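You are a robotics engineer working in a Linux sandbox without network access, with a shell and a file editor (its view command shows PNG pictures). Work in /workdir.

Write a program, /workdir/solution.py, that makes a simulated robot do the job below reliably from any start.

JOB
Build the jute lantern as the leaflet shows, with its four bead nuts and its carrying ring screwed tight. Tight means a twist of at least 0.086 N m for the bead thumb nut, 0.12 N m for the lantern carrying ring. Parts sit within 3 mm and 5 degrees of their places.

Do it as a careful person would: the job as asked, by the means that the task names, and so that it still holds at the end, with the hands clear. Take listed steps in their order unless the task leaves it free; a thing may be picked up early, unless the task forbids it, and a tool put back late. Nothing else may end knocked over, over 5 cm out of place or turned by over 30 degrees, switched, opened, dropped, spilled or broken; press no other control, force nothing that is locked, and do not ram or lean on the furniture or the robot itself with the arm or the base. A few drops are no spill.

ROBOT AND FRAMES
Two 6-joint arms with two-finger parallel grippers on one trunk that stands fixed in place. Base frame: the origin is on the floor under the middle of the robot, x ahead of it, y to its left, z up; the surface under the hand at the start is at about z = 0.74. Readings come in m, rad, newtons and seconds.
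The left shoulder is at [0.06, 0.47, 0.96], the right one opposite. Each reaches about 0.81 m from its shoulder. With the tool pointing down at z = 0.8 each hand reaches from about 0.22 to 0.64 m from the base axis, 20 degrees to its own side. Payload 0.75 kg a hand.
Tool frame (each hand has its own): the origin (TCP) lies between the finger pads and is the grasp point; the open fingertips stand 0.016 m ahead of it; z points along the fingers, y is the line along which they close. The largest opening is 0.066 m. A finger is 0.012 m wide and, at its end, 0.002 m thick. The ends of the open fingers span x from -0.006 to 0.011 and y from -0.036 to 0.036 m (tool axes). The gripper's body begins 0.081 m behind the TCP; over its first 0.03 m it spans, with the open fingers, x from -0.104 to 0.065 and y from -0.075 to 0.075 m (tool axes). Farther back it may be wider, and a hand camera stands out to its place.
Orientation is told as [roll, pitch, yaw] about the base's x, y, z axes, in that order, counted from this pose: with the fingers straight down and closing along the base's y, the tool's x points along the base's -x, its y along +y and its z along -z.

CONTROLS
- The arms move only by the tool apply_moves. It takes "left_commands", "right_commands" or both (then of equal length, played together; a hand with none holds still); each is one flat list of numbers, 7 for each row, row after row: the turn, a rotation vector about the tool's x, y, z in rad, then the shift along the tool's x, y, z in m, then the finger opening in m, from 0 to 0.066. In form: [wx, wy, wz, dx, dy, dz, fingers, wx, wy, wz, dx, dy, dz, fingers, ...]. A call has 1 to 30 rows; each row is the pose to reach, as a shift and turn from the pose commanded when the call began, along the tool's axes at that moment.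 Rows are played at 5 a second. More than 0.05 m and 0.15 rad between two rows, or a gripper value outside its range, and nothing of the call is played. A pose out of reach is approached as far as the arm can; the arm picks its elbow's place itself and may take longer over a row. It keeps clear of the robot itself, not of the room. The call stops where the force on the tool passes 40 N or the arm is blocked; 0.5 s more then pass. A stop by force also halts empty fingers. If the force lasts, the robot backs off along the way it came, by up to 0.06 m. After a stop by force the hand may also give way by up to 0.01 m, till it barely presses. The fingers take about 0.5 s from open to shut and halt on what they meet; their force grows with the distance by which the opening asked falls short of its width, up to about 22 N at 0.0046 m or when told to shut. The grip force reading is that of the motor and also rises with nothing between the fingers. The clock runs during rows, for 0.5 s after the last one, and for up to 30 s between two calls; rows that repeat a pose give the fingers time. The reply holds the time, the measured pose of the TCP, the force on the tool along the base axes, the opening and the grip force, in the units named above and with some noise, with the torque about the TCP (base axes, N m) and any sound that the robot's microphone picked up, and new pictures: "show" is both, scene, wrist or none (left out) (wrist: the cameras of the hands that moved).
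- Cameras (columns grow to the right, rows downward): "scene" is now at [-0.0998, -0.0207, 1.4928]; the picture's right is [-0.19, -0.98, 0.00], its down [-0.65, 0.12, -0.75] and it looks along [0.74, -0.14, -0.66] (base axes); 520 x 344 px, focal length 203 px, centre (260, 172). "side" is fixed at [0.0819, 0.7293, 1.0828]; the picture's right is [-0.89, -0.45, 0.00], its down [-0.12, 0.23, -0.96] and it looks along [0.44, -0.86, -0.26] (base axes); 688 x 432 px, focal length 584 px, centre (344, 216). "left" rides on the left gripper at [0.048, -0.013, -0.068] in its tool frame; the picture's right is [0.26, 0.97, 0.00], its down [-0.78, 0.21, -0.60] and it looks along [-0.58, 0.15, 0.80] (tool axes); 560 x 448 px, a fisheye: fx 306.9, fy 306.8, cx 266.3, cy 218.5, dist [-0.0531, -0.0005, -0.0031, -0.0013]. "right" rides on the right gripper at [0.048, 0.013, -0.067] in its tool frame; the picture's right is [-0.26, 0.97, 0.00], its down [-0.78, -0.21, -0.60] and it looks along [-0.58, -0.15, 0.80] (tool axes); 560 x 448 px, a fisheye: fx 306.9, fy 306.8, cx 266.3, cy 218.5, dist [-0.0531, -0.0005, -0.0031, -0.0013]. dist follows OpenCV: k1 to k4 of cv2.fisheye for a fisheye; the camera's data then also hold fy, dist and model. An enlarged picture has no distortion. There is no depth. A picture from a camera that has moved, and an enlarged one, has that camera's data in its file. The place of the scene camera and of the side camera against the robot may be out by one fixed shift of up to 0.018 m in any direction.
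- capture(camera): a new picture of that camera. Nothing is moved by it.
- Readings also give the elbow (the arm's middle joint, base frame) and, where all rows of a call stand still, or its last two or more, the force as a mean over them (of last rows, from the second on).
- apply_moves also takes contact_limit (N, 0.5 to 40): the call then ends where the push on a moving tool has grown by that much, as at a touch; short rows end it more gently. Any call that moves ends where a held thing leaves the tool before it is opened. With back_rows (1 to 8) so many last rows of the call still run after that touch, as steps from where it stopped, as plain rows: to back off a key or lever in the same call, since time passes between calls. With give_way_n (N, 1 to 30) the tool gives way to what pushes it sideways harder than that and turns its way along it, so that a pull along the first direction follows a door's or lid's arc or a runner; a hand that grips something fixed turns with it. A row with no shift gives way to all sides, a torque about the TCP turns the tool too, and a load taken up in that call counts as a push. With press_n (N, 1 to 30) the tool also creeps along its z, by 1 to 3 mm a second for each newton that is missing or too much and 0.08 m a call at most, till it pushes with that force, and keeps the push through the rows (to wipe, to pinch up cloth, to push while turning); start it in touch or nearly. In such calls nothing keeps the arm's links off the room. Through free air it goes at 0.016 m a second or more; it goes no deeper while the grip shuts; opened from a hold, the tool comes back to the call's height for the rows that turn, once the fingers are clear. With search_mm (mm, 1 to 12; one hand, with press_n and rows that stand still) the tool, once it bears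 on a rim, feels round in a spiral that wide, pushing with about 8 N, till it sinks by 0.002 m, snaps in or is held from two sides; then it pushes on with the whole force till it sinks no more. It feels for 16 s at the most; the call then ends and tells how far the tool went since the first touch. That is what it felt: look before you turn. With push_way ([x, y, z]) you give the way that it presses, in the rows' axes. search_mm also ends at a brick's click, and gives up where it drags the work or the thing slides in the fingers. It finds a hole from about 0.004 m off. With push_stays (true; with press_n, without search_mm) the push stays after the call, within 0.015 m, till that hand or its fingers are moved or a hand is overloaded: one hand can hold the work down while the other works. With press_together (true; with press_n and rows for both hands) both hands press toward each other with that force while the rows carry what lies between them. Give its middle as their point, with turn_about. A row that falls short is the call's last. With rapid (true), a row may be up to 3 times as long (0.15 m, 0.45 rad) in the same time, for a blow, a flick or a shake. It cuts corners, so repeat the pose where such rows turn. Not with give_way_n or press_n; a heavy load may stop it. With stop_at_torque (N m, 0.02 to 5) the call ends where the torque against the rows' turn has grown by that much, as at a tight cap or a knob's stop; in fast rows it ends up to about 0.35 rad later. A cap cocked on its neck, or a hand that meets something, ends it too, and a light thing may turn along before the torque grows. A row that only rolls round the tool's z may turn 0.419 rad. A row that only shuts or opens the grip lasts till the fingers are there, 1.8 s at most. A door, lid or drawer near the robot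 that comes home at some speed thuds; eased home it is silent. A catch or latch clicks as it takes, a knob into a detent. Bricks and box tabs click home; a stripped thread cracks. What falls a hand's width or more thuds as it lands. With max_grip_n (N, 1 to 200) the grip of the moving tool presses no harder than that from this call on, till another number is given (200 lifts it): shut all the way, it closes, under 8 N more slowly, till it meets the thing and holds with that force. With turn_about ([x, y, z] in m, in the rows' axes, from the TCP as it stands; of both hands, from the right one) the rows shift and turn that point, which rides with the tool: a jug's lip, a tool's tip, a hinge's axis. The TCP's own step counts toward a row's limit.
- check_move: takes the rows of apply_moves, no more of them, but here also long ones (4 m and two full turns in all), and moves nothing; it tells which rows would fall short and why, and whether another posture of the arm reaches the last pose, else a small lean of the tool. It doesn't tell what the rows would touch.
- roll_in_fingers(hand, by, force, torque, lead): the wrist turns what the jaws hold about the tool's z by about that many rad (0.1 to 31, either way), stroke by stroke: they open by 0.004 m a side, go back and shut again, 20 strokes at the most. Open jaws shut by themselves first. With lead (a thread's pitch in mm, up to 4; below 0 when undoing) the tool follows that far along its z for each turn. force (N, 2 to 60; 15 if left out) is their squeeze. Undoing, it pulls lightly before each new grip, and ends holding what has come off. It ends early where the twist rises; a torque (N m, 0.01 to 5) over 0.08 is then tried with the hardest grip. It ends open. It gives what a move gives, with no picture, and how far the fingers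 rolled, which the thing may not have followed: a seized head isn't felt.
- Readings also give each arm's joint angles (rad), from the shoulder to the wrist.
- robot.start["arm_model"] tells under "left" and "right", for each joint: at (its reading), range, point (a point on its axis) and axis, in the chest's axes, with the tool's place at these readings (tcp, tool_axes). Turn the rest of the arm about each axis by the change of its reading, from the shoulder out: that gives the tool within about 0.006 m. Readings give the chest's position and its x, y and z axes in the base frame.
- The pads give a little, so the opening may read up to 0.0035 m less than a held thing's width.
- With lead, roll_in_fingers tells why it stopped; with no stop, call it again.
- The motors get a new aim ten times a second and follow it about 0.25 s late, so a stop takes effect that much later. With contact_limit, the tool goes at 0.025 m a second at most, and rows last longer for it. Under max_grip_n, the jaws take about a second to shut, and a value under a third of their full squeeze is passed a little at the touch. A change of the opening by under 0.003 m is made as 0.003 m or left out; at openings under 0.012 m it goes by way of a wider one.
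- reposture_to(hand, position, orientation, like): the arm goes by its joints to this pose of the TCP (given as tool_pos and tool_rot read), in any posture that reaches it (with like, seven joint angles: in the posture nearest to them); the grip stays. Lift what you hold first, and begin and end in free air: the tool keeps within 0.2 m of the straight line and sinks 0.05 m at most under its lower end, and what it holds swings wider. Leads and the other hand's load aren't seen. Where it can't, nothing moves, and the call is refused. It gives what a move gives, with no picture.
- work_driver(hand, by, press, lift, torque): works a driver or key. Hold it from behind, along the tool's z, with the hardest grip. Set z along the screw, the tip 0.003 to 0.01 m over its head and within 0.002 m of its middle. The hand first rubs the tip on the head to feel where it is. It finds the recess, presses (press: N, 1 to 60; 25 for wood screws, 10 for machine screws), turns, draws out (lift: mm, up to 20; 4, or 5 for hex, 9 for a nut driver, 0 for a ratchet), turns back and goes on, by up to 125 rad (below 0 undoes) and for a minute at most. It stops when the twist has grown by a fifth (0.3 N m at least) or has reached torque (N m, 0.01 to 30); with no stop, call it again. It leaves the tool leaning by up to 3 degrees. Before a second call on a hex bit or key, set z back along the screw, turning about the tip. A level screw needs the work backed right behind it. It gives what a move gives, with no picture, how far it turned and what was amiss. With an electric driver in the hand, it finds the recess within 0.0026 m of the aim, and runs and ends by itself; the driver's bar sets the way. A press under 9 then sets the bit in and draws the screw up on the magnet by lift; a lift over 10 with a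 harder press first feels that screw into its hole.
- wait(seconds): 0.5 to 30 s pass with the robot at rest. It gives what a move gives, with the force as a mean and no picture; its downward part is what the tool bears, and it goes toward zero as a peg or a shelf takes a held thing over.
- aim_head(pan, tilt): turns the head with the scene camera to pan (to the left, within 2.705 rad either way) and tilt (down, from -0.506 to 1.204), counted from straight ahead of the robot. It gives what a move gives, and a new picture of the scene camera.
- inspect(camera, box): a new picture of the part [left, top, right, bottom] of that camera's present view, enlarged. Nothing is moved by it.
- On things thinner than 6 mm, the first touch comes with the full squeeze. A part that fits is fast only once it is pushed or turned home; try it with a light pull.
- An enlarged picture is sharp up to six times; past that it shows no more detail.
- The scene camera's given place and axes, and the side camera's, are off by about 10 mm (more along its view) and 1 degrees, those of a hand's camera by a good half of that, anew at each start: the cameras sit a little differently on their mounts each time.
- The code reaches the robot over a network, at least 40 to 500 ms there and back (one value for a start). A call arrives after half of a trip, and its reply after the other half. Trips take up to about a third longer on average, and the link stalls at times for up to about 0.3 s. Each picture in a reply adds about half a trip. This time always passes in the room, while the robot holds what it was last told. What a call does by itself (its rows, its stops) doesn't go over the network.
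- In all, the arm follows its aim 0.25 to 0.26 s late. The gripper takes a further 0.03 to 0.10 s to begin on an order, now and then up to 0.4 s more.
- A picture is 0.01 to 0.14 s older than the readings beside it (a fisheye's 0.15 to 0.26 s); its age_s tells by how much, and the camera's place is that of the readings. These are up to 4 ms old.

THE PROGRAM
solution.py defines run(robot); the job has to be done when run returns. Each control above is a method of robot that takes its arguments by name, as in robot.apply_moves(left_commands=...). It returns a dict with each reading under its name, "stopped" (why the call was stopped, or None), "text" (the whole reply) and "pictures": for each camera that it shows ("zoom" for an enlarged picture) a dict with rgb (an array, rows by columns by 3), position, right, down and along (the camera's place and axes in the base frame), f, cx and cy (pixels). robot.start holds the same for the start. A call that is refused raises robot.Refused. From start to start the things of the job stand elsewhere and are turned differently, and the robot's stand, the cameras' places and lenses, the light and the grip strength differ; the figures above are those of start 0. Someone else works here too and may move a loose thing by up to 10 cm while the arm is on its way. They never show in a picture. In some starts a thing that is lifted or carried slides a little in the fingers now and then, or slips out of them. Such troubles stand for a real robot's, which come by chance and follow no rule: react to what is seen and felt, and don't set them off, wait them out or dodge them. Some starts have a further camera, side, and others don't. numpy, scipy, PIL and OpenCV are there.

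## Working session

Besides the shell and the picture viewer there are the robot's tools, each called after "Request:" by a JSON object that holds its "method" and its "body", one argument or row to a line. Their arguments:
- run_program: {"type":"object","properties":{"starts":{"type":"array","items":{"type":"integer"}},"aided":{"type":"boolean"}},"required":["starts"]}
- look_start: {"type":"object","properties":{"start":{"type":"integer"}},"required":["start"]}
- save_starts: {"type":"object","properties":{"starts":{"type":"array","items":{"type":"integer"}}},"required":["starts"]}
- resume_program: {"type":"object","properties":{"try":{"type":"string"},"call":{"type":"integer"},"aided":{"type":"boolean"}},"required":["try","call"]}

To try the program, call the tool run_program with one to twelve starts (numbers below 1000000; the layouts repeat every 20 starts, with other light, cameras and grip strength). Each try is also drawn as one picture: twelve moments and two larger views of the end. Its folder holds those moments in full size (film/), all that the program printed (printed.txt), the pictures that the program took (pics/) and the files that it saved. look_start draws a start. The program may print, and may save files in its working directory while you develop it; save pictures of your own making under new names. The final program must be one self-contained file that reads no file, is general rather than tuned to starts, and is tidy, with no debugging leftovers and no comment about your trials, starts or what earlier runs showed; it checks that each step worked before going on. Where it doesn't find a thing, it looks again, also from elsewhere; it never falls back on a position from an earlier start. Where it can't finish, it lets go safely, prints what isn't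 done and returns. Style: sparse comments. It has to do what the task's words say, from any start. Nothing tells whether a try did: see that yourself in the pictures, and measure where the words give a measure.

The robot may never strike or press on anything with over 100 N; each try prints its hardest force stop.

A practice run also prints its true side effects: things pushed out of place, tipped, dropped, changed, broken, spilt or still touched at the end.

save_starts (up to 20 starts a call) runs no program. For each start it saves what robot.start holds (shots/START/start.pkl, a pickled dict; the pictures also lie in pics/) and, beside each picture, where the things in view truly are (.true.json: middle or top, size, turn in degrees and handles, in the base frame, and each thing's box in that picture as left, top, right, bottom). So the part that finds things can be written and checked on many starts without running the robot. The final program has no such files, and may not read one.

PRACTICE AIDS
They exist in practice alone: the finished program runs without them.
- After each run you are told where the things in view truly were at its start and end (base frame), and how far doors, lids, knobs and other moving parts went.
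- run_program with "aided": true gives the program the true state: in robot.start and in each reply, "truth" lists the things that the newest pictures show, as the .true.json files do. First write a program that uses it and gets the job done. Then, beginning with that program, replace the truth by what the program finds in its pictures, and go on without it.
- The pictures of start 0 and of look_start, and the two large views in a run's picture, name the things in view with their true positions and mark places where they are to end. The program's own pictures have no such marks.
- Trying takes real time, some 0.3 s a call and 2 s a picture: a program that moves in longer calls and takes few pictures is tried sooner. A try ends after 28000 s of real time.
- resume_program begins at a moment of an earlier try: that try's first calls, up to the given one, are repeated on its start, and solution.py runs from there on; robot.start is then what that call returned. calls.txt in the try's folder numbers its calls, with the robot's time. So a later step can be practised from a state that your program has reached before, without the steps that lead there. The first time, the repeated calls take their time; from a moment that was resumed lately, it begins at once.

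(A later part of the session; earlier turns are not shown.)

```bash
cd /workdir && cat src/j_job.py
```

```text
# ---------------------------------------------------------------- the job

RELAY = 1.2
STANDS = dict(post=yawed(EYE, 360, 45), ring=yawed(RING_LYING, 360, 45), candle=[EYE] + yawed(ON_SIDE, 360, 45))
# Pitch and depth of the thread, the turns before the twist is felt for, the squeeze to turn with,
# the rise in twist that shows the part tight, and the step between readings of the twist.
THREADS = dict(nut=(0.75 * MM, 5.0 * MM, 6.1, 20, 0.12, 0.2), ring=(1.0 * MM, 6.0 * MM, 5.75, 18, 0.16, 0.17))


class Planner(Finder):
    """Each plan is a cost and the first thing to do."""

    def stage(self, arm, part, grips, poses, rise, spare=1.0, more=()):
        return Stage(arm, grips, poses, rise, self.obstacles(arm, [part], False) + list(more), spare, len(grips.T) == 1)

    def sources(self, part):
        """For each arm that may begin: its grips, and the stage of picking up unless it holds the part already."""
        arm, grips, poses = self.holder(part), self.grips[part.name], part.T @ TURNS[part.name]
        if arm:
            grips = arm.hold[None]
            grips.T = inv(arm.grip)[None]
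            return {arm: (grips, [])}
        if part.name in FLIPS and lean_of(part.T) > 0.5:
            poses = np.r_[poses, part.T @ FLIPS[part.name] @ TURNS[part.name]]
        return {arm: (grips, [self.stage(arm, part, grips, poses, LIFT)]) for arm in self.arms}

    def begin(self, arm, part, grip, poses, then):
        return then if arm.held is part else partial(self.pick, arm, part, grip, poses[0], LIFT)

    def at_place(self, arm, part, grips, place):
        drops = np.repeat(place.drops, len(place.turns))
        poses = shifted(np.tile(place.T @ place.turns, (len(place.drops), 1, 1)), np.outer(drops, UP))
        stage = self.stage(arm, part, grips, poses, place.mouths[0] + 0.014 - drops[:, None, None], 0.5)
        stage.cost += (1.0 * (drops > 0) + 40 * drops)[:, None]
        return stage

    def last_leg(self, arm, part, place):
        """Where the part is to go after a change of grip; a lying candle has to be stood up first."""
        grips = self.grips[part.name]
        if part.name != 'candle' or lean_of(part.T) < 0.5:
            return self.at_place(arm, part, grips, place)
        stage = self.stage(arm, part, grips, at(*self.free_spots(part)[0]) @ TURNS[part.name], LIFT)
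        stage.cost += RELAY
        return stage

    def plan(self, parts, place, straight=True):
        """The cheapest way for one of the parts to its place: straight, by way of the mat, or from hand to hand."""
        best, sources = (np.inf, None, None), {part: self.sources(part) for part in parts}
        for part in parts if straight else []:
            for arm, (grips, picks) in sources[part].items():
                cost, j, poses = cheapest(*picks, self.at_place(arm, part, grips, place), limit=best[0])
                if poses:
                    best = cost, part, self.begin(arm, part, grips[j], poses, partial(self.insert, arm, place, poses[-1]))
        for part in parts:
            puts = {arm: self.last_leg(arm, part, place) for arm in self.arms}
            least = min(cheapest(*picks)[0] if picks else 0 for _, picks in sources[part].values())
            least += RELAY + min(cheapest(stage, limit=best[0] - RELAY - least)[0] for stage in puts.values())
            for ways in [self.handovers] * (part.name in ('panel', 'plate')) + [self.stopovers]:
                if least < best[0]:
                    best = min([best, *ways(part, sources[part], puts, best[0])], key=first)
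        note('PLAN', place.kind, best[0], best[2] and best[2].func.__name__, best[2] and [a.name for a in best[2].args if isinstance(a, Arm)][0])
        return best

    def free_spots(self, part):
        """Spots on the mat with room for the part, those first that both hands reach well and that were seen bare."""
        points = np.c_[tuple(grid(np.arange(-0.16, 0.11, 0.03), np.arange(-0.27, 0.28, 0.03), [0]))]
        size = 0.03 if part.name == 'ring' else part.shape.width
        things = [thing for thing in self.landmarks[1:] + self.parts if thing is not part] + [self.leaflet]
        room = clearance(np.c_[points + 0.008 * UP, np.full(len(points), size)][:, None], things, 0.06)
        far = np.max([norm(points - arm.frames(HOME)[0][:3, 3], axis=1) for arm in self.arms], 0)
        around = (points[:, None] + np.r_[circle(6), [UP * 0]] * size).reshape(-1, 3)
        bare = np.any([survey.bare(around, []) for survey in self.overviews], 0).reshape(len(points), -1).all(1)
        fixtures = self.bench.shape.corners[self.bench.shape.corners[:, 2] > 0]
        fits = (room > max(0.02, 0.6 * size)) & (points[:, 0] - size > DIM['mat_x0'] * MM) & (norm(points - part.p, axis=1) > 1.2 * size)
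        fits &= norm((points[:, None] - fixtures)[..., :2], axis=2).min(1) > 0.8 * size
        return points[fits][np.argsort((far - 2 * room - bare)[fits])]

    def stands(self, part):
        """Poses in which the part can be left, each with the way to leave it there."""
        if part.name not in ('panel', 'plate'):
            turns = STANDS.get(part.name, [EYE])[:1 if part.name == 'candle' and lean_of(part.T) < 0.5 else None]
            for point, R in itertools.product(self.free_spots(part)[:8 if len(turns) == 1 else 4], turns):
                yield resting(part.shape, R, point), self.set_down
        elif self.holder(part):
            for point in HOLDERS[part.name]:
                slot = Place(part.name, self.bench, point, [14])
                if not any(slot.has_entered(other) for other in self.loose(part.name)):
                    yield slot.T, partial(self.slot_in, slot) if part.name == 'panel' else self.set_down

    def stopovers(self, part, sources, puts, limit):
        for T, leave in self.stands(part):
            poses = T @ TURNS[part.name]
            rest = RELAY + min(cheapest(self.stage(arm, part, put.grips, poses, LIFT), put, limit=limit - RELAY)[0]
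                               for arm, put in puts.items())
            for arm, (grips, picks) in sources.items() if rest < limit else []:
                cost, j, found = cheapest(*picks, self.stage(arm, part, grips, poses, LIFT), limit=limit - rest)
                if found:
                    limit = cost + rest - 0.05
                    yield cost + rest, part, self.begin(arm, part, grips[j], found, partial(leave, arm, found[-1]))

    def handovers(self, part, sources, puts, limit):
        for giver, (grips, picks) in sources.items():
            taker = self.other(giver)
            for ahead, yaw in itertools.product((0.3, 0.37), vec(0, 25, -25, 50, -50) * DEG):
                poses = at(*carry(self.trunk.T, vec(ahead, 0, 0))[:2], 0.2, yaw) @ TURNS[part.name]
                take = self.stage(taker, part, puts[taker].grips, poses, 0)
                for _ in range(8):
                    rest, k, taken = cheapest(take, puts[taker], limit=limit - RELAY)
                    if not taken:
                        break
                    grip = take.grips[k]
                    T = taken[0] @ grip.T
                    hands = [body for step in (0, T[:3, :3] @ grip.out) for body in taker.bodies(taker.solve(shifted(T, step)), grip.gap())]
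                    cost, j, found = cheapest(*picks, self.stage(giver, part, grips, poses, 0, more=hands), limit=limit - RELAY - rest)
                    if found:
                        limit = cost + rest + RELAY - 0.05
                        then = partial(self.hand_over, giver, found[-1], grip, inv(found[-1]) @ taken[0])
                        yield cost + rest + RELAY, part, self.begin(giver, part, grips[j], found, then)
                        break
                    take.cost[norm((poses[:, None] @ take.grips.T - T)[..., :3, 3], axis=-1) < 0.008] = np.inf


class Builder(Planner):
    def __init__(self, robot):
        super().__init__(robot)
        self.done, self.mishaps = [], (Trouble, robot.Refused, ValueError)

    def places(self):
        """The leaflet's steps in their order."""
        base, rod = self.base, DIM['rod']
        yield Place('socket', base, (0, 0, 12), [6], drops=[3])
        yield Place('candle', base, (0, 0, 15.5), [14.5], drops=[8])
        for k in (0, 3, 1, 2):
            yield Place('post', base, (*np.multiply(CORNERS[k], rod), 12), [129, 108, 6], np.pi + k * np.pi / 2)
        for i, j in ((1, 0), (-1, 0), (0, 1), (0, -1)):
            posts = [part for part in self.built if part.name == 'post' and part.p @ (i, j, 0) > 0]
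            label = 'lattice' if j else 'rosette'
            yield Place('panel', base, (i * rod, j * rod, 18), [100], abs(j) * np.pi / 2, label, posts, drops=[10, 20, 30, 40])
        yield Place('plate', base, (0, 0, 118), [23])
        plate = self.built[-1]
        for k in (0, 3, 1, 2):
            yield Place('nut', base, (*np.multiply(CORNERS[k], rod), 139), [9.5], slack=1.5)
        yield Place('roof', plate, (0, 0, 1), [7], guides=[plate])
        roof = self.built[-1]
        yield Place('ring', roof, (0, 0, DIM['knob_z'] + 6.4), [3.6], guides=[roof], slack=1.0)

    def candidates(self, place):
        return [part for part in self.loose(place.kind) if part.label == place.label]

    def choose(self, place):
        """Looks the bench over and returns the part that is best taken next."""
        self.scan()
        if not self.candidates(place):
            self.hunt(lambda: self.candidates(place))
        parts = self.candidates(place)
        if not parts:
            for roof in self.loose('roof'):
                self.set_aside(roof)
            raise Trouble(f'no {place.kind} is in sight')
        part = parts[0] if len(parts) == 1 else self.plan(parts, place)[1] or parts[0]
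        return part if part.name in HOLDERS and part.shown else self.examine(part)

    def fetch(self, part, place, regrip):
        """Gets the part into its place, and returns the arm that holds it there."""
        for _ in range(7):
            action = self.plan([part], place, not regrip)[2] or regrip and self.plan([part], place)[2] or self.room_for(part)
            if not action:
                break
            action()
            if action.func == self.insert:
                return action.args[0]
            regrip = False
        raise Trouble(f'no hand can bring the {part.name} to its place')

    def room_for(self, part):
        """What to do where no way to its place is open: lay the part down, or move away the one that hems it in."""
        def gap(other):
            return norm(other.p - part.p) - other.shape.width

        others = [other for other in self.loose() if other is not part and other.name not in ('panel', 'plate') and gap(other) < 0.07]
        mover = part if self.holder(part) else min(others, key=gap, default=None)
        return mover and partial(self.set_aside, mover)

    def set_aside(self, part):
        """Leaves the part on a stand or, failing that, on the mat in a posture that the hand can give it."""
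        postures = [part.T[:3, :3]] + yawed(ON_SIDE, 360, 45) * (part.name in ('nut', 'post'))
        spots = [(resting(part.shape, R, point), self.set_down) for R in postures for point in self.free_spots(part)[:24:2]]
        sources = self.sources(part)
        for (T, leave), (arm, (grips, picks)) in itertools.product([*self.stands(part), *spots], sources.items()):
            _, j, poses = cheapest(*picks, self.stage(arm, part, grips, T @ TURNS[part.name], LIFT))
            if poses:
                if picks:
                    self.pick(arm, part, grips[j], poses[0], LIFT)
                return leave(arm, poses[-1])
        raise Trouble(f'the {part.name} cannot be set aside')

    def reseat(self, part, place):
        """Takes hold again of a part that has stuck on its way in, and brings it home."""
        (_, j, poses), arm = min([(cheapest(*picks), arm) for arm, (_, picks) in self.sources(part).items()], key=lambda way: way[0][0])
        if not poses:
            raise Trouble(f'no hand can reach the stuck {part.name}')
        self.pick(arm, part, self.grips[part.name][j], poses[0], 0)
        self.insert(arm, place, place.T @ place.turn_of(part))
        return arm

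    def sits(self, part, place, eyes):
        """Measures a part that has been let go in its place, or above it to slide home."""
        (middle, radius), fall = self.spot(part), max(place.miss(part)[1], 0)
        if fall > 2.5 * MM:
            self.look(eyes, spots=[(middle - UP * fall / 2, radius + fall / 2)])
            trials = []
            for part.T in shifted(part.T, np.outer(np.arange(-fall, 2 * MM, 3 * MM), UP)):
                part.cov = spread(1, 1.5, 1, 1.2)
                place.confine(part)
                trials.append((fit(self.views, self.things(), [part], [part])[part][0], part.T))
            note('SLID', [(round(share, 2), round((T[2, 3] - place.T[2, 3]) / MM)) for share, T in trials])
            part.T = max(trials, key=first)[1]
        for wide in (1, 9):
            part.cov = wide * spread(1, 1.5, 1, 2)
            place.confine(part)
            (share, _), = self.look(eyes, [part], [self.spot(part)])
            if share > 0.45:
                break
        aside, height, lean = place.miss(part)
        note('PLACED', part.name, share, aside / MM, height / MM, lean / DEG)
        if share < 0.25:
            self.forget(part)
            raise Trouble(f'the {part.name} has left its place')
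        return aside < 3 * MM and place.rise(part) < place.slack + MM and lean < 5 * DEG

    def put(self, place, attempt):
        part = next((part for part in self.parts if part not in self.built and part.name == place.kind
                     and (self.holder(part) or place.has_entered(part))), None) or self.choose(place)
        stuck = bool(place.has_entered(part) and not self.holder(part))
        for arm in self.arms * stuck:
            self.park(arm)
        if not (stuck and self.sits(part, place, [self.head])):
            arm = self.reseat(part, place) if stuck else self.fetch(part, place, attempt % 2 == 0 and bool(self.holder(part)))
            self.jostled()
            self.let_go(arm)
            if not self.sits(part, place, [arm, self.other(arm), self.head]):
                raise Trouble(f'the {part.name} does not sit in its place')
        if place.kind not in THREADS:
            place.settle(part)
        self.built.append(part)

    def screw(self, place, attempt):
        """Turns the last part home stroke by stroke, and judges by its height and by the twist that it takes."""
        part = self.built[-1]
        pitch, depth, free_turns, squeeze, torque, step = THREADS[part.name]
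        height = place.miss(part)[1]
        _, arm, grip, high, low = min([self.arc(arm, part, place.T @ at(0, 0, height)) for arm in self.arms], key=first)
        if not grip:
            raise Trouble(f'no hand can turn the {part.name}')
        note('ARC', part.name, arm.name, np.arccos(-grip.T[2, 2]) / DEG, high / DEG, low / DEG)
        rapid = bool(-grip.T[2, 2] > np.cos(15 * DEG))

        def poses(headings, drops=0.0):
            return place.T @ frame(rot_z(headings), np.multiply.outer(height - drops, UP)) @ grip.T

        def start():
            """A nut can be held at any heading, the ring along or across its loop."""
            lag = (high + 0.2 - yaw_of(inv(place.T) @ part.T)) % (np.pi / 2) - 0.2
            return high - max(lag, 0) * (part.name == 'ring')

        def sweep(begin, end, drop=0.0):
            shares = np.linspace(0, 1, int(abs(end - begin) / (7.8 * DEG * (1 + rapid))) + 2)[1:]
            return arm.solve(poses(begin + shares * (end - begin), shares * drop))

        def wind_back(now):
            if abs(start() - now) > 0.1:
                arm.play(sweep(now, start()), rest=2, rapid=rapid)
            return start()

        self.park(self.other(arm))
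        part.T = place.T @ at(0, 0, height, yaw_of(inv(place.T) @ part.T))
        heading = start()
        self.reach(arm, part, Grips(**{**vars(grip), 'T': inv(part.T) @ poses(heading)}))
        looked, limit, overrun, felt, idle = place.turned, place.turned + 9, 0.0, 0, [0.03]
        while place.turned < limit:
            headings = np.linspace(high, low, 60)
            headings = headings[leeway(arm.solve(poses(headings))) > -0.02]
            high, low = headings[[0, -1]] if len(headings) > 30 else (high, low)
            begin = heading = wind_back(heading)
            self.adjust(arm, poses(heading), carry(place.T, height * UP), 0.7 * MM, 3)
            arm.set_gap(0, max_grip_n=squeeze + 12 * overrun)
            note('shut', state(self, arm))
            if arm.opening < 2.5 * MM:
                raise Trouble(f'the grip missed the {part.name}')
            tight, width = False, arm.opening
            while heading > low + 1e-3 and not tight:
                end = max(heading - max(LAP * (free_turns - place.turned), step), low)
                try:
                    arm.play(sweep(heading, end, pitch * (heading - end) / LAP + 0.5 * MM), free=False, rapid=rapid, stop_at_torque=1.4 * torque)
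                except Stopped:
                    tight, end = True, heading + wrap(yaw_of(inv(place.T) @ arm.hand() @ inv(grip.T)) - heading + 2) - 2
                height, place.turned = max(height - pitch * (heading - end) / LAP, -depth), place.turned + (heading - end) / LAP
                heading, twist = end, -arm.moment @ arm.hand()[:3, 2] / max(-grip.T[2, 2], 0.7)
                note('   turn', heading / DEG, 'twist', -twist, tight, state(self, arm), 'lag', (arm.command - arm.q) * 1e3)
                near = place.turned > free_turns - 0.01
                tight |= abs(arm.opening - width) > 2 * MM or near and twist - np.median(idle) > torque
                idle += [twist] * (not near)
            overrun += min((begin - heading) / LAP, max(place.turned - 6.1, 0)) * (height + depth < 1.3 * MM)
            part.T = place.T @ at(0, 0, height, yaw_of(inv(place.T) @ part.T) + heading - begin)
            arm.play([arm.q, arm.q], free=False, gap=vec(0, grip.gap()))
            heading = wind_back(heading)
            if near or tight or part.name == 'ring' or place.turned > looked + 0.7:
                part.cov, looked = spread(0.3, 18 if tight else 6, 0.4, 0.8), place.turned
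                self.jostled()
                self.look([arm, self.head], [part], [self.spot(part)], starts=48 if tight else 12)
                height = place.miss(part)[1]
            home = near and height + depth < 1.3 * MM
            felt = felt + 1 if tight and home else max(felt - 1, 0)
            note('STROKE', 'turns', place.turned, 'height', (height + depth) / MM, 'tight', tight, 'felt', felt, 'over', overrun)
            if felt == 3 or home and overrun > 1.4:
                return self.let_go(arm)
        raise Trouble(f'the {part.name} does not screw home')

    def recover(self, place):
        """Brings both hands into the clear after a mishap."""
        for arm in self.arms:
            if arm.held and not self.has_load(arm):
                self.forget(arm.held)
                arm.held = None
            if arm.held:
                inside = place.has_entered(arm.held)
                rise = place.mouths[0] + 0.014 - place.miss(arm.held)[1] if inside else LIFT - arm.held.p[2]
                if rise > 0:
                    arm.slide(shifted(arm.hand(), UP * rise), 0.004, rest=2, partly=True)
            elif arm.hold:
                self.let_go(arm)
        self.find_base()

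    def persist(self, step, place):
        for attempt in range(1, 7):
            try:
                return step(place, attempt)
            except self.mishaps as trouble:
                note('TROUBLE', repr(trouble))
                last = trouble
            try:
                self.recover(place)
            except self.mishaps as trouble:
                print(f'No clean way out: {trouble}.')
        raise last

    def prepare(self):
        for arm in self.arms:
            arm.sync(HOME)
        self.find_kit()
        self.find_leaflet(self.overview())
        self.scan()
        for arm in self.arms:
            self.tune(arm)
            self.park(arm)

    def fit_in(self, place):
        self.persist(self.put, place)
        if place.kind in THREADS:
            self.persist(self.screw, place)
        self.done.append(place)

    def check_lantern(self):
        """Looks at the finished lantern with the hands away."""
        for arm in self.arms:
            self.park(arm)
        self.find_base()
        for place, part in zip(self.done[-2:], self.built[-2:]):
            part.cov = spread(1.5, 2, 1.5, 1.5)
            (share, _), = self.look([self.head], [part], [self.spot(part)])
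            aside, height, lean = place.miss(part)
            note('FINAL', part.name, share, aside / MM, height / MM, lean / DEG)
            if share < 0.25 or aside > 3 * MM or height > 3 * MM or lean > 5 * DEG:
                raise Trouble(f'the {part.name} has left its place')

    def withdraw(self):
        for arm in self.arms:
            try:
                if arm.held:
                    self.set_aside(arm.held)
                self.park(arm)
            except self.mishaps as trouble:
                print(f'The {arm.name} arm stays where it is: {trouble}.')


def run(robot):
    builder = Builder(robot)
    try:
        builder.prepare()
        for place in builder.places():
            builder.fit_in(place)
        builder.check_lantern()
        print('The lantern is built.')
    except builder.mishaps as trouble:
        left = {kind: count - sum(place.kind == kind for place in builder.done) for kind, count in KIT.items()}
        print(f'Not done: {trouble}. Still to fit:', ', '.join(f'{n} x {kind}' for kind, n in left.items() if n) or 'nothing')
        builder.withdraw()
```

```bash
cd /workdir && cat src/d_arm.py src/e_cell.py
```

```text
# ---------------------------------------------------------------- the arms

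SHOULDER, UPPER_ARM, FOREARM, TOOL = vec(0.06, -0.47, 0.96), vec(0.0597, 0, 0.3), 0.3, 0.1997
JOINT_LOW, JOINT_HIGH = vec(-2.6, -1.6, 0.42, -2.9, 0.15, -2.95), vec(2.6, 1.18, 2.9, 2.9, 2.12, 2.95)
LEVERS = vec(0.75, 0.75, 0.5, 0.25, 0.25, 0.2)
TOOL_DOWN = np.diag([-1.0, 1.0, -1.0])
OPEN = 0.066
# Spread of the joints' zero points, of the arm's footing and of the tool's seat, which the cameras then measure.
ARM_DOUBT = np.r_[vec(1, 1, 1, 2.5, 2.5, 2.5, 0.8, 0.8, 1.5) * DEG, [15 * MM] * 3, [0.5 * DEG] * 3, [1.2 * MM] * 3]


def pointing(heading, tilt, lean=0.0):
    """Tool axes with the fingers tilted from straight down toward the heading and closing across it."""
    return rot_z(heading) @ rot_x(lean) @ rot_y(np.pi - tilt)


def links(side, q):
    """Frames of the upper arm, the forearm and the tool in the robot's frame."""
    q = np.moveaxis(q, -1, 0)
    upper = frame(rot_z(side * q[0]) @ rot_y(q[1]), SHOULDER * [1, side, 1])
    fore = upper @ frame(rot_y(q[2]) @ rot_z(side * q[3]), UPPER_ARM)
    R = rot_y(q[4]) @ rot_z(side * q[5])
    return upper, fore, fore @ frame(R, UP * FOREARM + R[..., 2] * TOOL)


def joints_at(side, T):
    x, y, z = np.moveaxis(T[..., :3, 3] - TOOL * T[..., :3, 2] - SHOULDER * [1, side, 1], -1, 0)
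    upper, crook, heading = norm(UPPER_ARM), np.arctan2(UPPER_ARM[0], UPPER_ARM[2]), np.arctan2(y, x)
    bend = np.arccos(np.clip((x * x + y * y + z * z - upper ** 2 - FOREARM ** 2) / (2 * upper * FOREARM), -1, 1))
    rise = np.arctan2(np.hypot(x, y), z) - np.arctan2(FOREARM * np.sin(bend), upper + FOREARM * np.cos(bend))
    M = rot_y(-rise - bend) @ rot_z(-heading) @ T[..., :3, :3]
    return np.stack([side * heading, rise - crook, bend + crook, side * np.arctan2(M[..., 1, 2], M[..., 0, 2]),
                     np.arccos(np.clip(M[..., 2, 2], -1, 1)), side * np.arctan2(M[..., 2, 1], -M[..., 2, 0])], -1)


def leeway(q):
    """How far the joints are from their nearest limit; below zero where the pose is out of reach."""
    return np.minimum(q - JOINT_LOW, JOINT_HIGH - q).min(-1)


def resampled(path, step):
    """The joint path in rows no longer than step (metres at the hand)."""
    lengths = np.r_[0, np.cumsum(norm(np.diff(path, axis=0) * LEVERS, axis=1))]
    marks = np.linspace(0, lengths[-1], int(lengths[-1] / step) + 2)
    return np.stack([np.interp(marks, lengths, column) for column in np.transpose(path)], 1)


class Eye:
    def __init__(self, robot, name):
        self.robot, self.name, self.lens = robot, name, Lens(robot.start['pictures'][name])

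    def whole(self, camera):
        return View(self.robot.capture(camera=self.name)['pictures'][self.name], camera)

    def close_up(self, camera, point, radius):
        """An enlarged view round the point, if the camera has it in sight."""
        local, size = carry(inv(camera.T), point[None]), self.lens.size
        middle = self.lens.project(local)
        half = np.maximum(size / size.min() * radius * self.lens.f / norm(local), size / 12)
        if local[0, 2] < 0 or not self.lens.shows(middle)[0] or half[0] > 0.3 * size[0]:
            return []
        middle = np.clip(middle[0], half, size - half)
        reply = self.robot.inspect(camera=self.name, box=np.r_[middle - half, middle + half].tolist())
        return [View(reply['pictures']['zoom'], camera)]


class Head(Eye):
    def __init__(self, robot):
        super().__init__(robot, 'scene')
        self.pose = None

    def camera(self):
        return Body(self.name, self.pose.T, cov=self.pose.cov + spread(0.005, 0.005, 0.05, 0.05))

    def saw(self, camera):
        self.pose = camera


class Arm(Eye):
    def __init__(self, robot, name):
        super().__init__(robot, name)
        self.side = 1 if name == 'right' else -1
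        self.footing, self.lag = frame(), np.zeros((3, 6))
        self.start_afresh()
        self.held, self.grip, self.hold, self.gap = None, None, None, OPEN
        self.read(robot.start)
        self.command = self.q
        self.given_mount = inv(links(self.side, self.q)[2]) @ given_pose(robot.start['pictures'][name])
        self.mount = Body(name, self.given_mount, cov=spread(0.7, 0.7, 4.5, 6))
        self.spheres = hand_spheres(self.side)
        self.shapes = [make_finger(1), make_finger(-1), make_blocks(palm_boxes(self.side)),
                       make_blocks([((-30, -30, -25), (30, 30, 300))]), make_blocks([((-30, -35, 0), (85, 35, 330))])]

    def start_afresh(self):
        self.errors, self.doubt, self.sights = np.zeros(18), np.diag(ARM_DOUBT ** 2), []
        self.calibrate()

    def read(self, reply):
        R = Rotation.from_euler('xyz', reply[self.name + '_tool_rot']).as_matrix() @ TOOL_DOWN
        self.q = joints_at(self.side, frame(R, reply[self.name + '_tool_pos']))
        self.opening, self.moment = reply[self.name + '_finger_gap'], vec(*reply[self.name + '_moment'])
        if self.held:
            self.held.T = self.hand() @ self.grip

    def frames(self, q):
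        upper, fore, tool = links(self.side, q + self.errors[:6])
        return self.base @ upper, self.base @ fore, self.base @ tool @ self.seat

    def hand(self, q=None):
        return self.frames(self.q if q is None else q)[2]

    def solve(self, T):
        return joints_at(self.side, inv(self.base) @ T @ inv(self.seat)) - self.errors[:6]

    def bodies(self, q=None, gap=None):
        upper, fore, hand = self.frames(self.q if q is None else q)
        half = (self.opening if gap is None else gap) / 2
        poses = [hand @ at(0, half, 0), hand @ at(0, -half, 0), hand, fore, upper]
        return [Body(self.name, T, shape) for T, shape in zip(poses, self.shapes)]

    def hull(self, q, gap, load=None):
        """Spheres that cover the forearm, the hand and its load at each of these joint angles."""
        _, fore, hand = self.frames(q)
        rows = self.spheres if load is None else np.r_[self.spheres, np.insert(load, 4, 0, 1)]
        points = carry(hand, rows[:, :3]) + (hand[:, :3, 1] * np.reshape(gap, (-1, 1)))[:, None] * rows[:, 4:]
        points = np.concatenate([points, carry(fore, np.outer(np.linspace(0, FOREARM, 9), UP))], 1)
        return np.concatenate([points, np.broadcast_to(np.r_[rows[:, 3], [0.045] * 9][:, None], (*points.shape[:2], 1))], 2)

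    def load(self):
        if self.held:
            return np.c_[carry(self.grip, self.held.shape.spheres[:, :3]), self.held.shape.spheres[:, 3]]

    def take(self, part):
        self.held, self.grip = part, inv(self.hand()) @ part.T

    def camera_at(self, errors, q):
        base, seat = nudged(frame(), errors[6:12]) @ self.footing, nudged(frame(), errors[12:])
        return base @ links(self.side, q + errors[:6])[2] @ seat @ self.mount.T

    def sensitivity(self, q):
        now = self.camera_at(self.errors, q)
        return now, np.stack([twist_between(now, self.camera_at(self.errors + step, q)) for step in np.eye(18) * 1e-5], -1) / 1e-5

    def camera(self):
        T, J = self.sensitivity(self.q)
        return Body(self.name, T, cov=J @ self.doubt @ J.T + spread(0.12, 0.12, 0.6, 0.6))

    def saw(self, camera):
        self.sights.append((self.q, camera.T, camera.cov))
        self.calibrate()

    def calibrate(self):
        """Fits the arm's errors to where its camera was seen to be, trusting recent and nearby sights most."""
        if self.sights:
            q, seen, cov = (np.array(column) for column in zip(*self.sights[-60:]))
            remote = np.minimum(norm((q - q[-1]) * LEVERS, axis=1) / 0.1 + 0.15 * np.arange(len(q))[::-1], 1)
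            weights = np.linalg.inv(2 * cov + spread(0.1, 0.1, 0.5, 0.5) * (0.01 + remote ** 2)[:, None, None])
            for _ in range(4):
                now, J = self.sensitivity(q)
                miss = twist_between(now, seen)
                W = weights / (1 + np.einsum('ni,nij,nj->n', miss, weights, miss) / 200)[:, None, None]
                self.doubt = np.linalg.inv(np.einsum('nia,nij,njb->ab', J, W, J) + np.diag(ARM_DOUBT ** -2))
                self.errors = self.errors + self.doubt @ (np.einsum('nia,nij,nj->a', J, W, miss) - self.errors / ARM_DOUBT ** 2)
        self.base, self.seat = nudged(frame(), self.errors[6:12]) @ self.footing, nudged(frame(), self.errors[12:])

    def trail(self, q, way):
        """By how much friction and weight keep each joint off its command when it moves this way (-1, 0 or 1)."""
        weight = 2.35e-3 * (6.8 * np.sin(q[1] + 0.2) + 4.05 * np.sin(q[1] + q[2]) + 0.3)
        middle = vec(-0.7e-3, 6.5e-3 + weight, 7e-3, 0, 1.5e-3, 0)
        half = vec(2.7e-3, 3.5e-3 + abs(weight), 7e-3, 3e-3, 4.5e-3, 3e-3)
        low, high = middle - half + self.lag[1], middle + half + self.lag[-1]
        return (low + high) / 2 - way * (high - low) / 2

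    def send(self, commands, gap, **options):
        poses = links(self.side, np.r_[[self.command], commands])[2]
        steps = twist_between(poses[:-1], poses[1:])
        longest = 0.145 * (2 if options.get('rapid') else 1)
        counts = np.maximum(norm(steps[:, :3], axis=1) / longest, norm(steps[:, 3:], axis=1) / 0.048).astype(int) + 1
        commands = np.concatenate([np.linspace(a, b, n + 1)[1:] for a, b, n in zip([self.command, *commands], commands, counts)])
        gaps = np.repeat(gap + 0 * counts, counts)
        for row in range(0, len(commands), 30):
            some, gap = commands[row:row + 30], gaps[row:row + 30]
            poses = inv(links(self.side, self.command)[2]) @ links(self.side, some)[2]
            rows = np.c_[turn_vector(poses[:, :3, :3]), poses[:, :3, 3], gap]
            reply = self.robot.apply_moves(**{self.name + '_commands': rows.ravel().tolist()}, **options)
            self.command, self.gap = some[-1], gap[-1]
            self.read(reply)
            if reply['stopped']:
                self.command = self.q - self.trail(self.q, 0)
                with suppress(self.robot.Refused):
                    self.sync(self.command)
                raise Stopped(f'the {self.name} arm was {reply["stopped"]}')

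    def play(self, path, free=True, rest=0, gap=None, **options):
        """Runs through the joint path, commanding each joint ahead by what its friction holds it back."""
        steps = np.diff(np.r_[[self.q], path], axis=0)
        moving = np.abs(steps).sum(0) > vec(0.3, 0.3, 0.5, 1.5, 1.2, 1.5) * 1e-3
        ways = np.sign(steps) * moving
        commands = [q - self.trail(q, way) for q, way in zip(path, ways)]
        gap = self.gap if gap is None else np.pad(gap, (1, rest), 'edge')
        self.send(np.array([self.q - self.trail(self.q, 0.7 * ways[0])] + commands + commands[-1:] * rest), gap, **options)
        if free:
            for j, way in enumerate(ways[-1].astype(int)):
                if way and np.all(ways[-3:, j] == way):
                    miss = np.clip(self.q[j] - path[-1][j], -6e-3, 6e-3)
                    self.lag[way, j] = np.clip(self.lag[way, j] + 0.3 * miss, -0.015, 0.015)

    def slide(self, goal, step=0.012, free=True, rest=0, partly=False):
        """Moves the hand along a straight line; with partly, as far as the arm can."""
        start = self.hand()
        twist = twist_between(start, goal)
        count = int(max(norm(twist[3:]), 0.15 * norm(twist[:3])) / step) + 1
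        path = self.solve(between(start, goal, np.arange(1, count + 1) / count))
        fine = np.minimum.accumulate((leeway(path) > -0.09) & (np.abs(np.diff(np.r_[[self.q], path], axis=0)).max(1) < 0.8))
        if not (fine[-1] or partly):
            raise Trouble(f'the {self.name} arm does not reach that far')
        if fine[0]:
            self.play(path[fine], free, rest)

    def set_gap(self, gap, rest=0, **options):
        self.send(np.array([self.command] * (1 + rest)), float(np.clip(gap, 0, OPEN)), **options)

    def has_crept(self):
        was = self.hand()
        self.set_gap(self.gap)
        return norm(twist_between(was, self.hand())[3:]) > 0.8 * MM

    def sync(self, q):
        """Goes there by the joints, which also makes the commanded pose known, at the start and after a stop."""
        T = links(self.side, q)[2]
        reply = self.robot.reposture_to(hand=self.name, position=T[:3, 3].tolist(), like=np.insert(q, 2, 0).tolist(),
                                        orientation=Rotation.from_matrix(T[:3, :3] @ TOOL_DOWN).as_euler('xyz').tolist())
        self.command = q
        self.read(reply)

# ---------------------------------------------------------------- the workplace: routes and looks

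HOME = vec(0.1, -0.6, 1.95, 0, 1.6, 0)


def grid(*axes):
    return [a.ravel() for a in np.meshgrid(*axes, indexing='ij')]


def found_share(result):
    return sum(share * count for share, count in result) / max(sum(count for _, count in result), 1)


class Cell:
    """Everything is kept in the kit's frame, whose origin lies on the mat under the middle of the lantern's base."""

    def __init__(self, robot):
        self.robot, self.head = robot, Head(robot)
        self.arms = [Arm(robot, 'right'), Arm(robot, 'left')]
        self.shapes = {name: make(DIM) for name, make in MAKERS.items()}
        self.bench = Body('bench', frame(), self.shapes['bench'])
        self.base = Body('base', frame(), self.shapes['base'], spread(0.01, 0.2, 0.3, 0.02))
        self.landmarks, self.parts, self.built = [self.bench, self.base], [], self.base.riders
        self.leaflet = Body('leaflet', at(0.16, 0, 0), make_leaflet())
        self.trunk = Body('trunk', frame(), make_blocks([((-300, -620, 0), (185, 620, 845)), ((-200, -120, 0), (20, 120, 1600))]))

    def stand_at(self, T):
        """Sets where the robot's own frame lies, as far as the head camera tells."""
        self.trunk.T = T
        for arm in self.arms:
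            arm.footing = T
            arm.calibrate()

    def other(self, arm):
        return self.arms[1 - self.arms.index(arm)]

    def things(self):
        return self.landmarks + self.parts + [self.leaflet] + self.arms[0].bodies() + self.arms[1].bodies()

    def obstacles(self, arm, skip=(), with_other=True):
        things = [thing for thing in self.landmarks + self.parts if thing not in skip and thing is not arm.held]
        return things + [self.leaflet, self.trunk] + (self.other(arm).bodies() if with_other else [])

    def route(self, arm, goal, gap, wide):
        """A joint path that keeps clear of all things, timed by how much room it has; None if there is none."""
        def away(q):
            return norm((q[:, None] - ends) * LEVERS, axis=2)

        def room(q):
            widest = gaps + (gaps.max() - gaps) * np.clip(away(q) / 0.03 - 1, 0, 1)
            return clearance(arm.hull(q, widest.min(1), load), things, 0.045)

        def spare(q):
            return room(q) - np.minimum(tight - 0.3 * np.abs(tight) - MM + 7 * wide * away(q), wide).min(1)

        ends, gaps = np.array([arm.q, goal]), np.maximum(vec(arm.gap, gap), arm.opening if arm.held else 0)
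        load, things = arm.load(), self.obstacles(arm)
        tight, random = room(ends), np.random.default_rng(1)
        nodes = [ends, [HOME]]
        for q, T in zip(ends, arm.hand(ends)):
            back, up = grid([0, 0.04, 0.09, 0.15], [0, 0.03, 0.07, 0.13, 0.2])
            nodes.append(arm.solve(shifted(T, np.outer(up, UP) - np.outer(back, T[:3, 2])))[1:])
            lift, fold = grid([0.07, 0.15, 0.3], [0, 0.2, 0.5])
            nodes.append(q + np.outer(lift, [0, -1, 0, 0, 0.7, 0]) + np.outer(fold, [0, -0.7, 1, 0, -0.3, 0]))
        nodes = np.concatenate(nodes)
        pairs, mix = nodes[random.integers(len(nodes), size=(2, 50))], random.random((50, 6))
        nodes = np.r_[nodes, pairs[0] * mix + pairs[1] * (1 - mix) + random.normal(size=(50, 6)) * 0.1]
        nodes = np.r_[ends, nodes[2:][leeway(nodes[2:]) > 0]]
        nodes = nodes[np.r_[True, True, spare(nodes[2:]) > 0]]
        cost, checked = norm((nodes[:, None] - nodes) * LEVERS, axis=2) + 0.03, set()
        while len(checked) < 500:
            far, before = dijkstra(cost, indices=0, return_predecessors=True)
            if not np.isfinite(far[1]):
                break
            way = [1]
            while way[0]:
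                way.insert(0, before[way[0]])
            for edge in zip(way, way[1:]):
                if edge not in checked:
                    checked.add(edge)
                    if spare(resampled(nodes[list(edge)], 0.015)).min() < 0:
                        cost[edge] = cost[edge[::-1]] = np.inf
                        cost[edge, :] += 0.004
                        break
            else:
                path = resampled(nodes[way], 0.01)
                left = np.linspace(0.01 * len(path), 0, len(path))
                pace = np.clip(np.minimum(0.9 * room(path), 0.012 + 0.5 * left), 0.008, 0.04)
                times = np.r_[0, np.cumsum(norm(np.diff(path, axis=0) * LEVERS, axis=1) / pace[1:])]
                marks = np.linspace(0, times[-1], int(times[-1]) + 2)[1:]
                return np.stack([np.interp(marks, times, column) for column in path.T], 1)

    def travel(self, arm, goal, gap=None, rest=3):
        """Goes there by a free way, and changes the opening once the fingers are in the clear."""
        gap = arm.gap if gap is None else gap
        for wide in (0.022, 0.011, 0.005):
            path = self.route(arm, goal, gap, wide)
            if path is not None:
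                gone = norm((path - arm.q) * LEVERS, axis=1)
                return arm.play(path, rest=rest, gap=np.where(np.maximum.accumulate(gone) < min(0.06, gone[-1] / 2), arm.gap, gap))
        raise Trouble(f'the {arm.name} arm finds no free way')

    def park(self, arm):
        if np.abs(arm.q - HOME).max() > 0.1:
            self.travel(arm, HOME, rest=0)

    def in_sight(self, eye, points, things):
        """The share of the points that nothing hides from there."""
        distance = norm(points - eye, axis=1)
        return np.mean(cast(eye, unit(points - eye), things)[0] > distance)

    def viewpoint(self, arm, target, radius, wish, skip=(), near=0.14, also=()):
        """Joint angles from which the hand's camera sees the target, and also these sets of points.

        wish rates heading, elevation and distance.
        """
        heading, rise, far = grid(np.arange(-180, 180, 15) * DEG, vec(12, 22, 34, 47, 60, 72) * DEG, near + vec(0, 0.05, 0.11, 0.18, 0.27, 0.38))
        R = pointing(heading, np.pi / 2 - rise - 0.9)
        eyes = target - far[:, None] * np.c_[np.cos(heading) * np.cos(rise), np.sin(heading) * np.cos(rise), -np.sin(rise)]
        q = arm.solve(frame(R, eyes - R @ arm.mount.p))
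        cost = wish(heading, rise, far) + 0.5 * norm((q - arm.q) * LEVERS, axis=1) + np.where(leeway(q) > 0.03, 0, np.inf)
        best = np.argsort(cost)[:min(np.isfinite(cost).sum(), 120)]
        if len(best):
            best = best[clearance(arm.hull(q[best], arm.opening, arm.load()), self.obstacles(arm), 0.04) > 0.03][:40]
        sights, things = [target + radius * np.r_[circle(8), [UP]], *also], self.obstacles(arm, skip)
        cost = [cost[k] - 2 * sum(self.in_sight(eyes[k], points, things) for points in sights) for k in best]
        return q[best[np.argmin(cost)]] if len(best) else None

    def lock_on(self, view):
        """Finds a camera's pose from a rough guess, trying other guesses until the picture agrees."""
        camera, random, trials = view.camera, np.random.default_rng(2), []
        guess, cov = camera.T, camera.cov
        for n in range(14):
            camera.T, camera.cov = nudged(guess, random.multivariate_normal(np.zeros(6), cov) * (n > 0)), 2 * cov
            result = fit([view], self.things(), [camera], self.landmarks + self.parts, starts=64, rounds=6)
            trials.append((found_share(result.values()), camera.T, camera.cov))
            if trials[-1][0] > 0.55:
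                break
        share, T, sure = max(trials, key=first)
        note('LOCK', camera.name, len(trials), share)
        camera.T, camera.cov = (T, 9 * sure + spread(0.15, 0.15, 0.8, 0.8)) if share > 0.42 else (guess, cov)
        return share > 0.42

    def look(self, eyes, subjects=(), spots=(), starts=12):
        """Measures the cameras' and the subjects' poses; returns how much of each subject's outline was found."""
        things, views, cameras, locked = self.things(), [], [eye.camera() for eye in eyes], True
        for eye, camera in zip(eyes, cameras):
            if eye is not self.head:
                views.append(eye.whole(camera))
                if np.trace(camera.cov[3:, 3:]) > (4 * MM) ** 2:
                    locked &= self.lock_on(views[-1])
            for point, radius in spots:
                views += eye.close_up(camera, point, radius)
        self.base.cov = self.base.cov + spread(0.005, 0.02, 0.04, 0.01)
        known = self.landmarks + [part for part in self.built if part not in subjects]
        result = fit(views, things, [*cameras, self.base, *subjects], [*known, *subjects], starts=starts)
        self.views, self.quality = views, found_share([result[thing] for thing in known]) * locked
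        if self.quality > 0.3:
            for eye, camera in zip(eyes, cameras):
                eye.saw(camera)
        for arm in self.arms:
            if arm.held in subjects:
                arm.take(arm.held)
        return [result[subject] for subject in subjects]

    def jostled(self):
        """The base has some play in its cradle, and may have used it; it lies flat unless it is clearly tipped."""
        if lean_of(self.base.T) < 1.2 * DEG:
            move = at(*self.base.p[:2], 0, yaw_of(self.base.T)) @ inv(self.base.T)
            for body in [self.base, *self.built]:
                body.T = move @ body.T
        self.base.cov = spread(0.02, 0.5, 0.7, 0.04)

    def find_base(self):
        self.base.cov = spread(1.5, 1.5, 2.5, 1.5)
        self.look([self.head], spots=[(0.06 * UP, 0.12)], starts=48)
        self.jostled()

    def find_mount(self, arm):
        """Places the hand's camera against the fingers that it sees."""
        fingers = [Body('finger', at(0, way * arm.opening / 2, 0), shape) for way, shape in zip((1, -1), arm.shapes)]
        trial = Body(arm.name, arm.mount.T, cov=arm.mount.cov)
        result = fit([arm.whole(trial)], fingers, [trial], starts=64, rounds=6)
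        if found_share(result.values()) > 0.6:
            arm.mount.T, arm.mount.cov = trial.T, 4 * trial.cov + spread(0.1, 0.1, 0.2, 0.2)
            arm.calibrate()
        return found_share(result.values())
```

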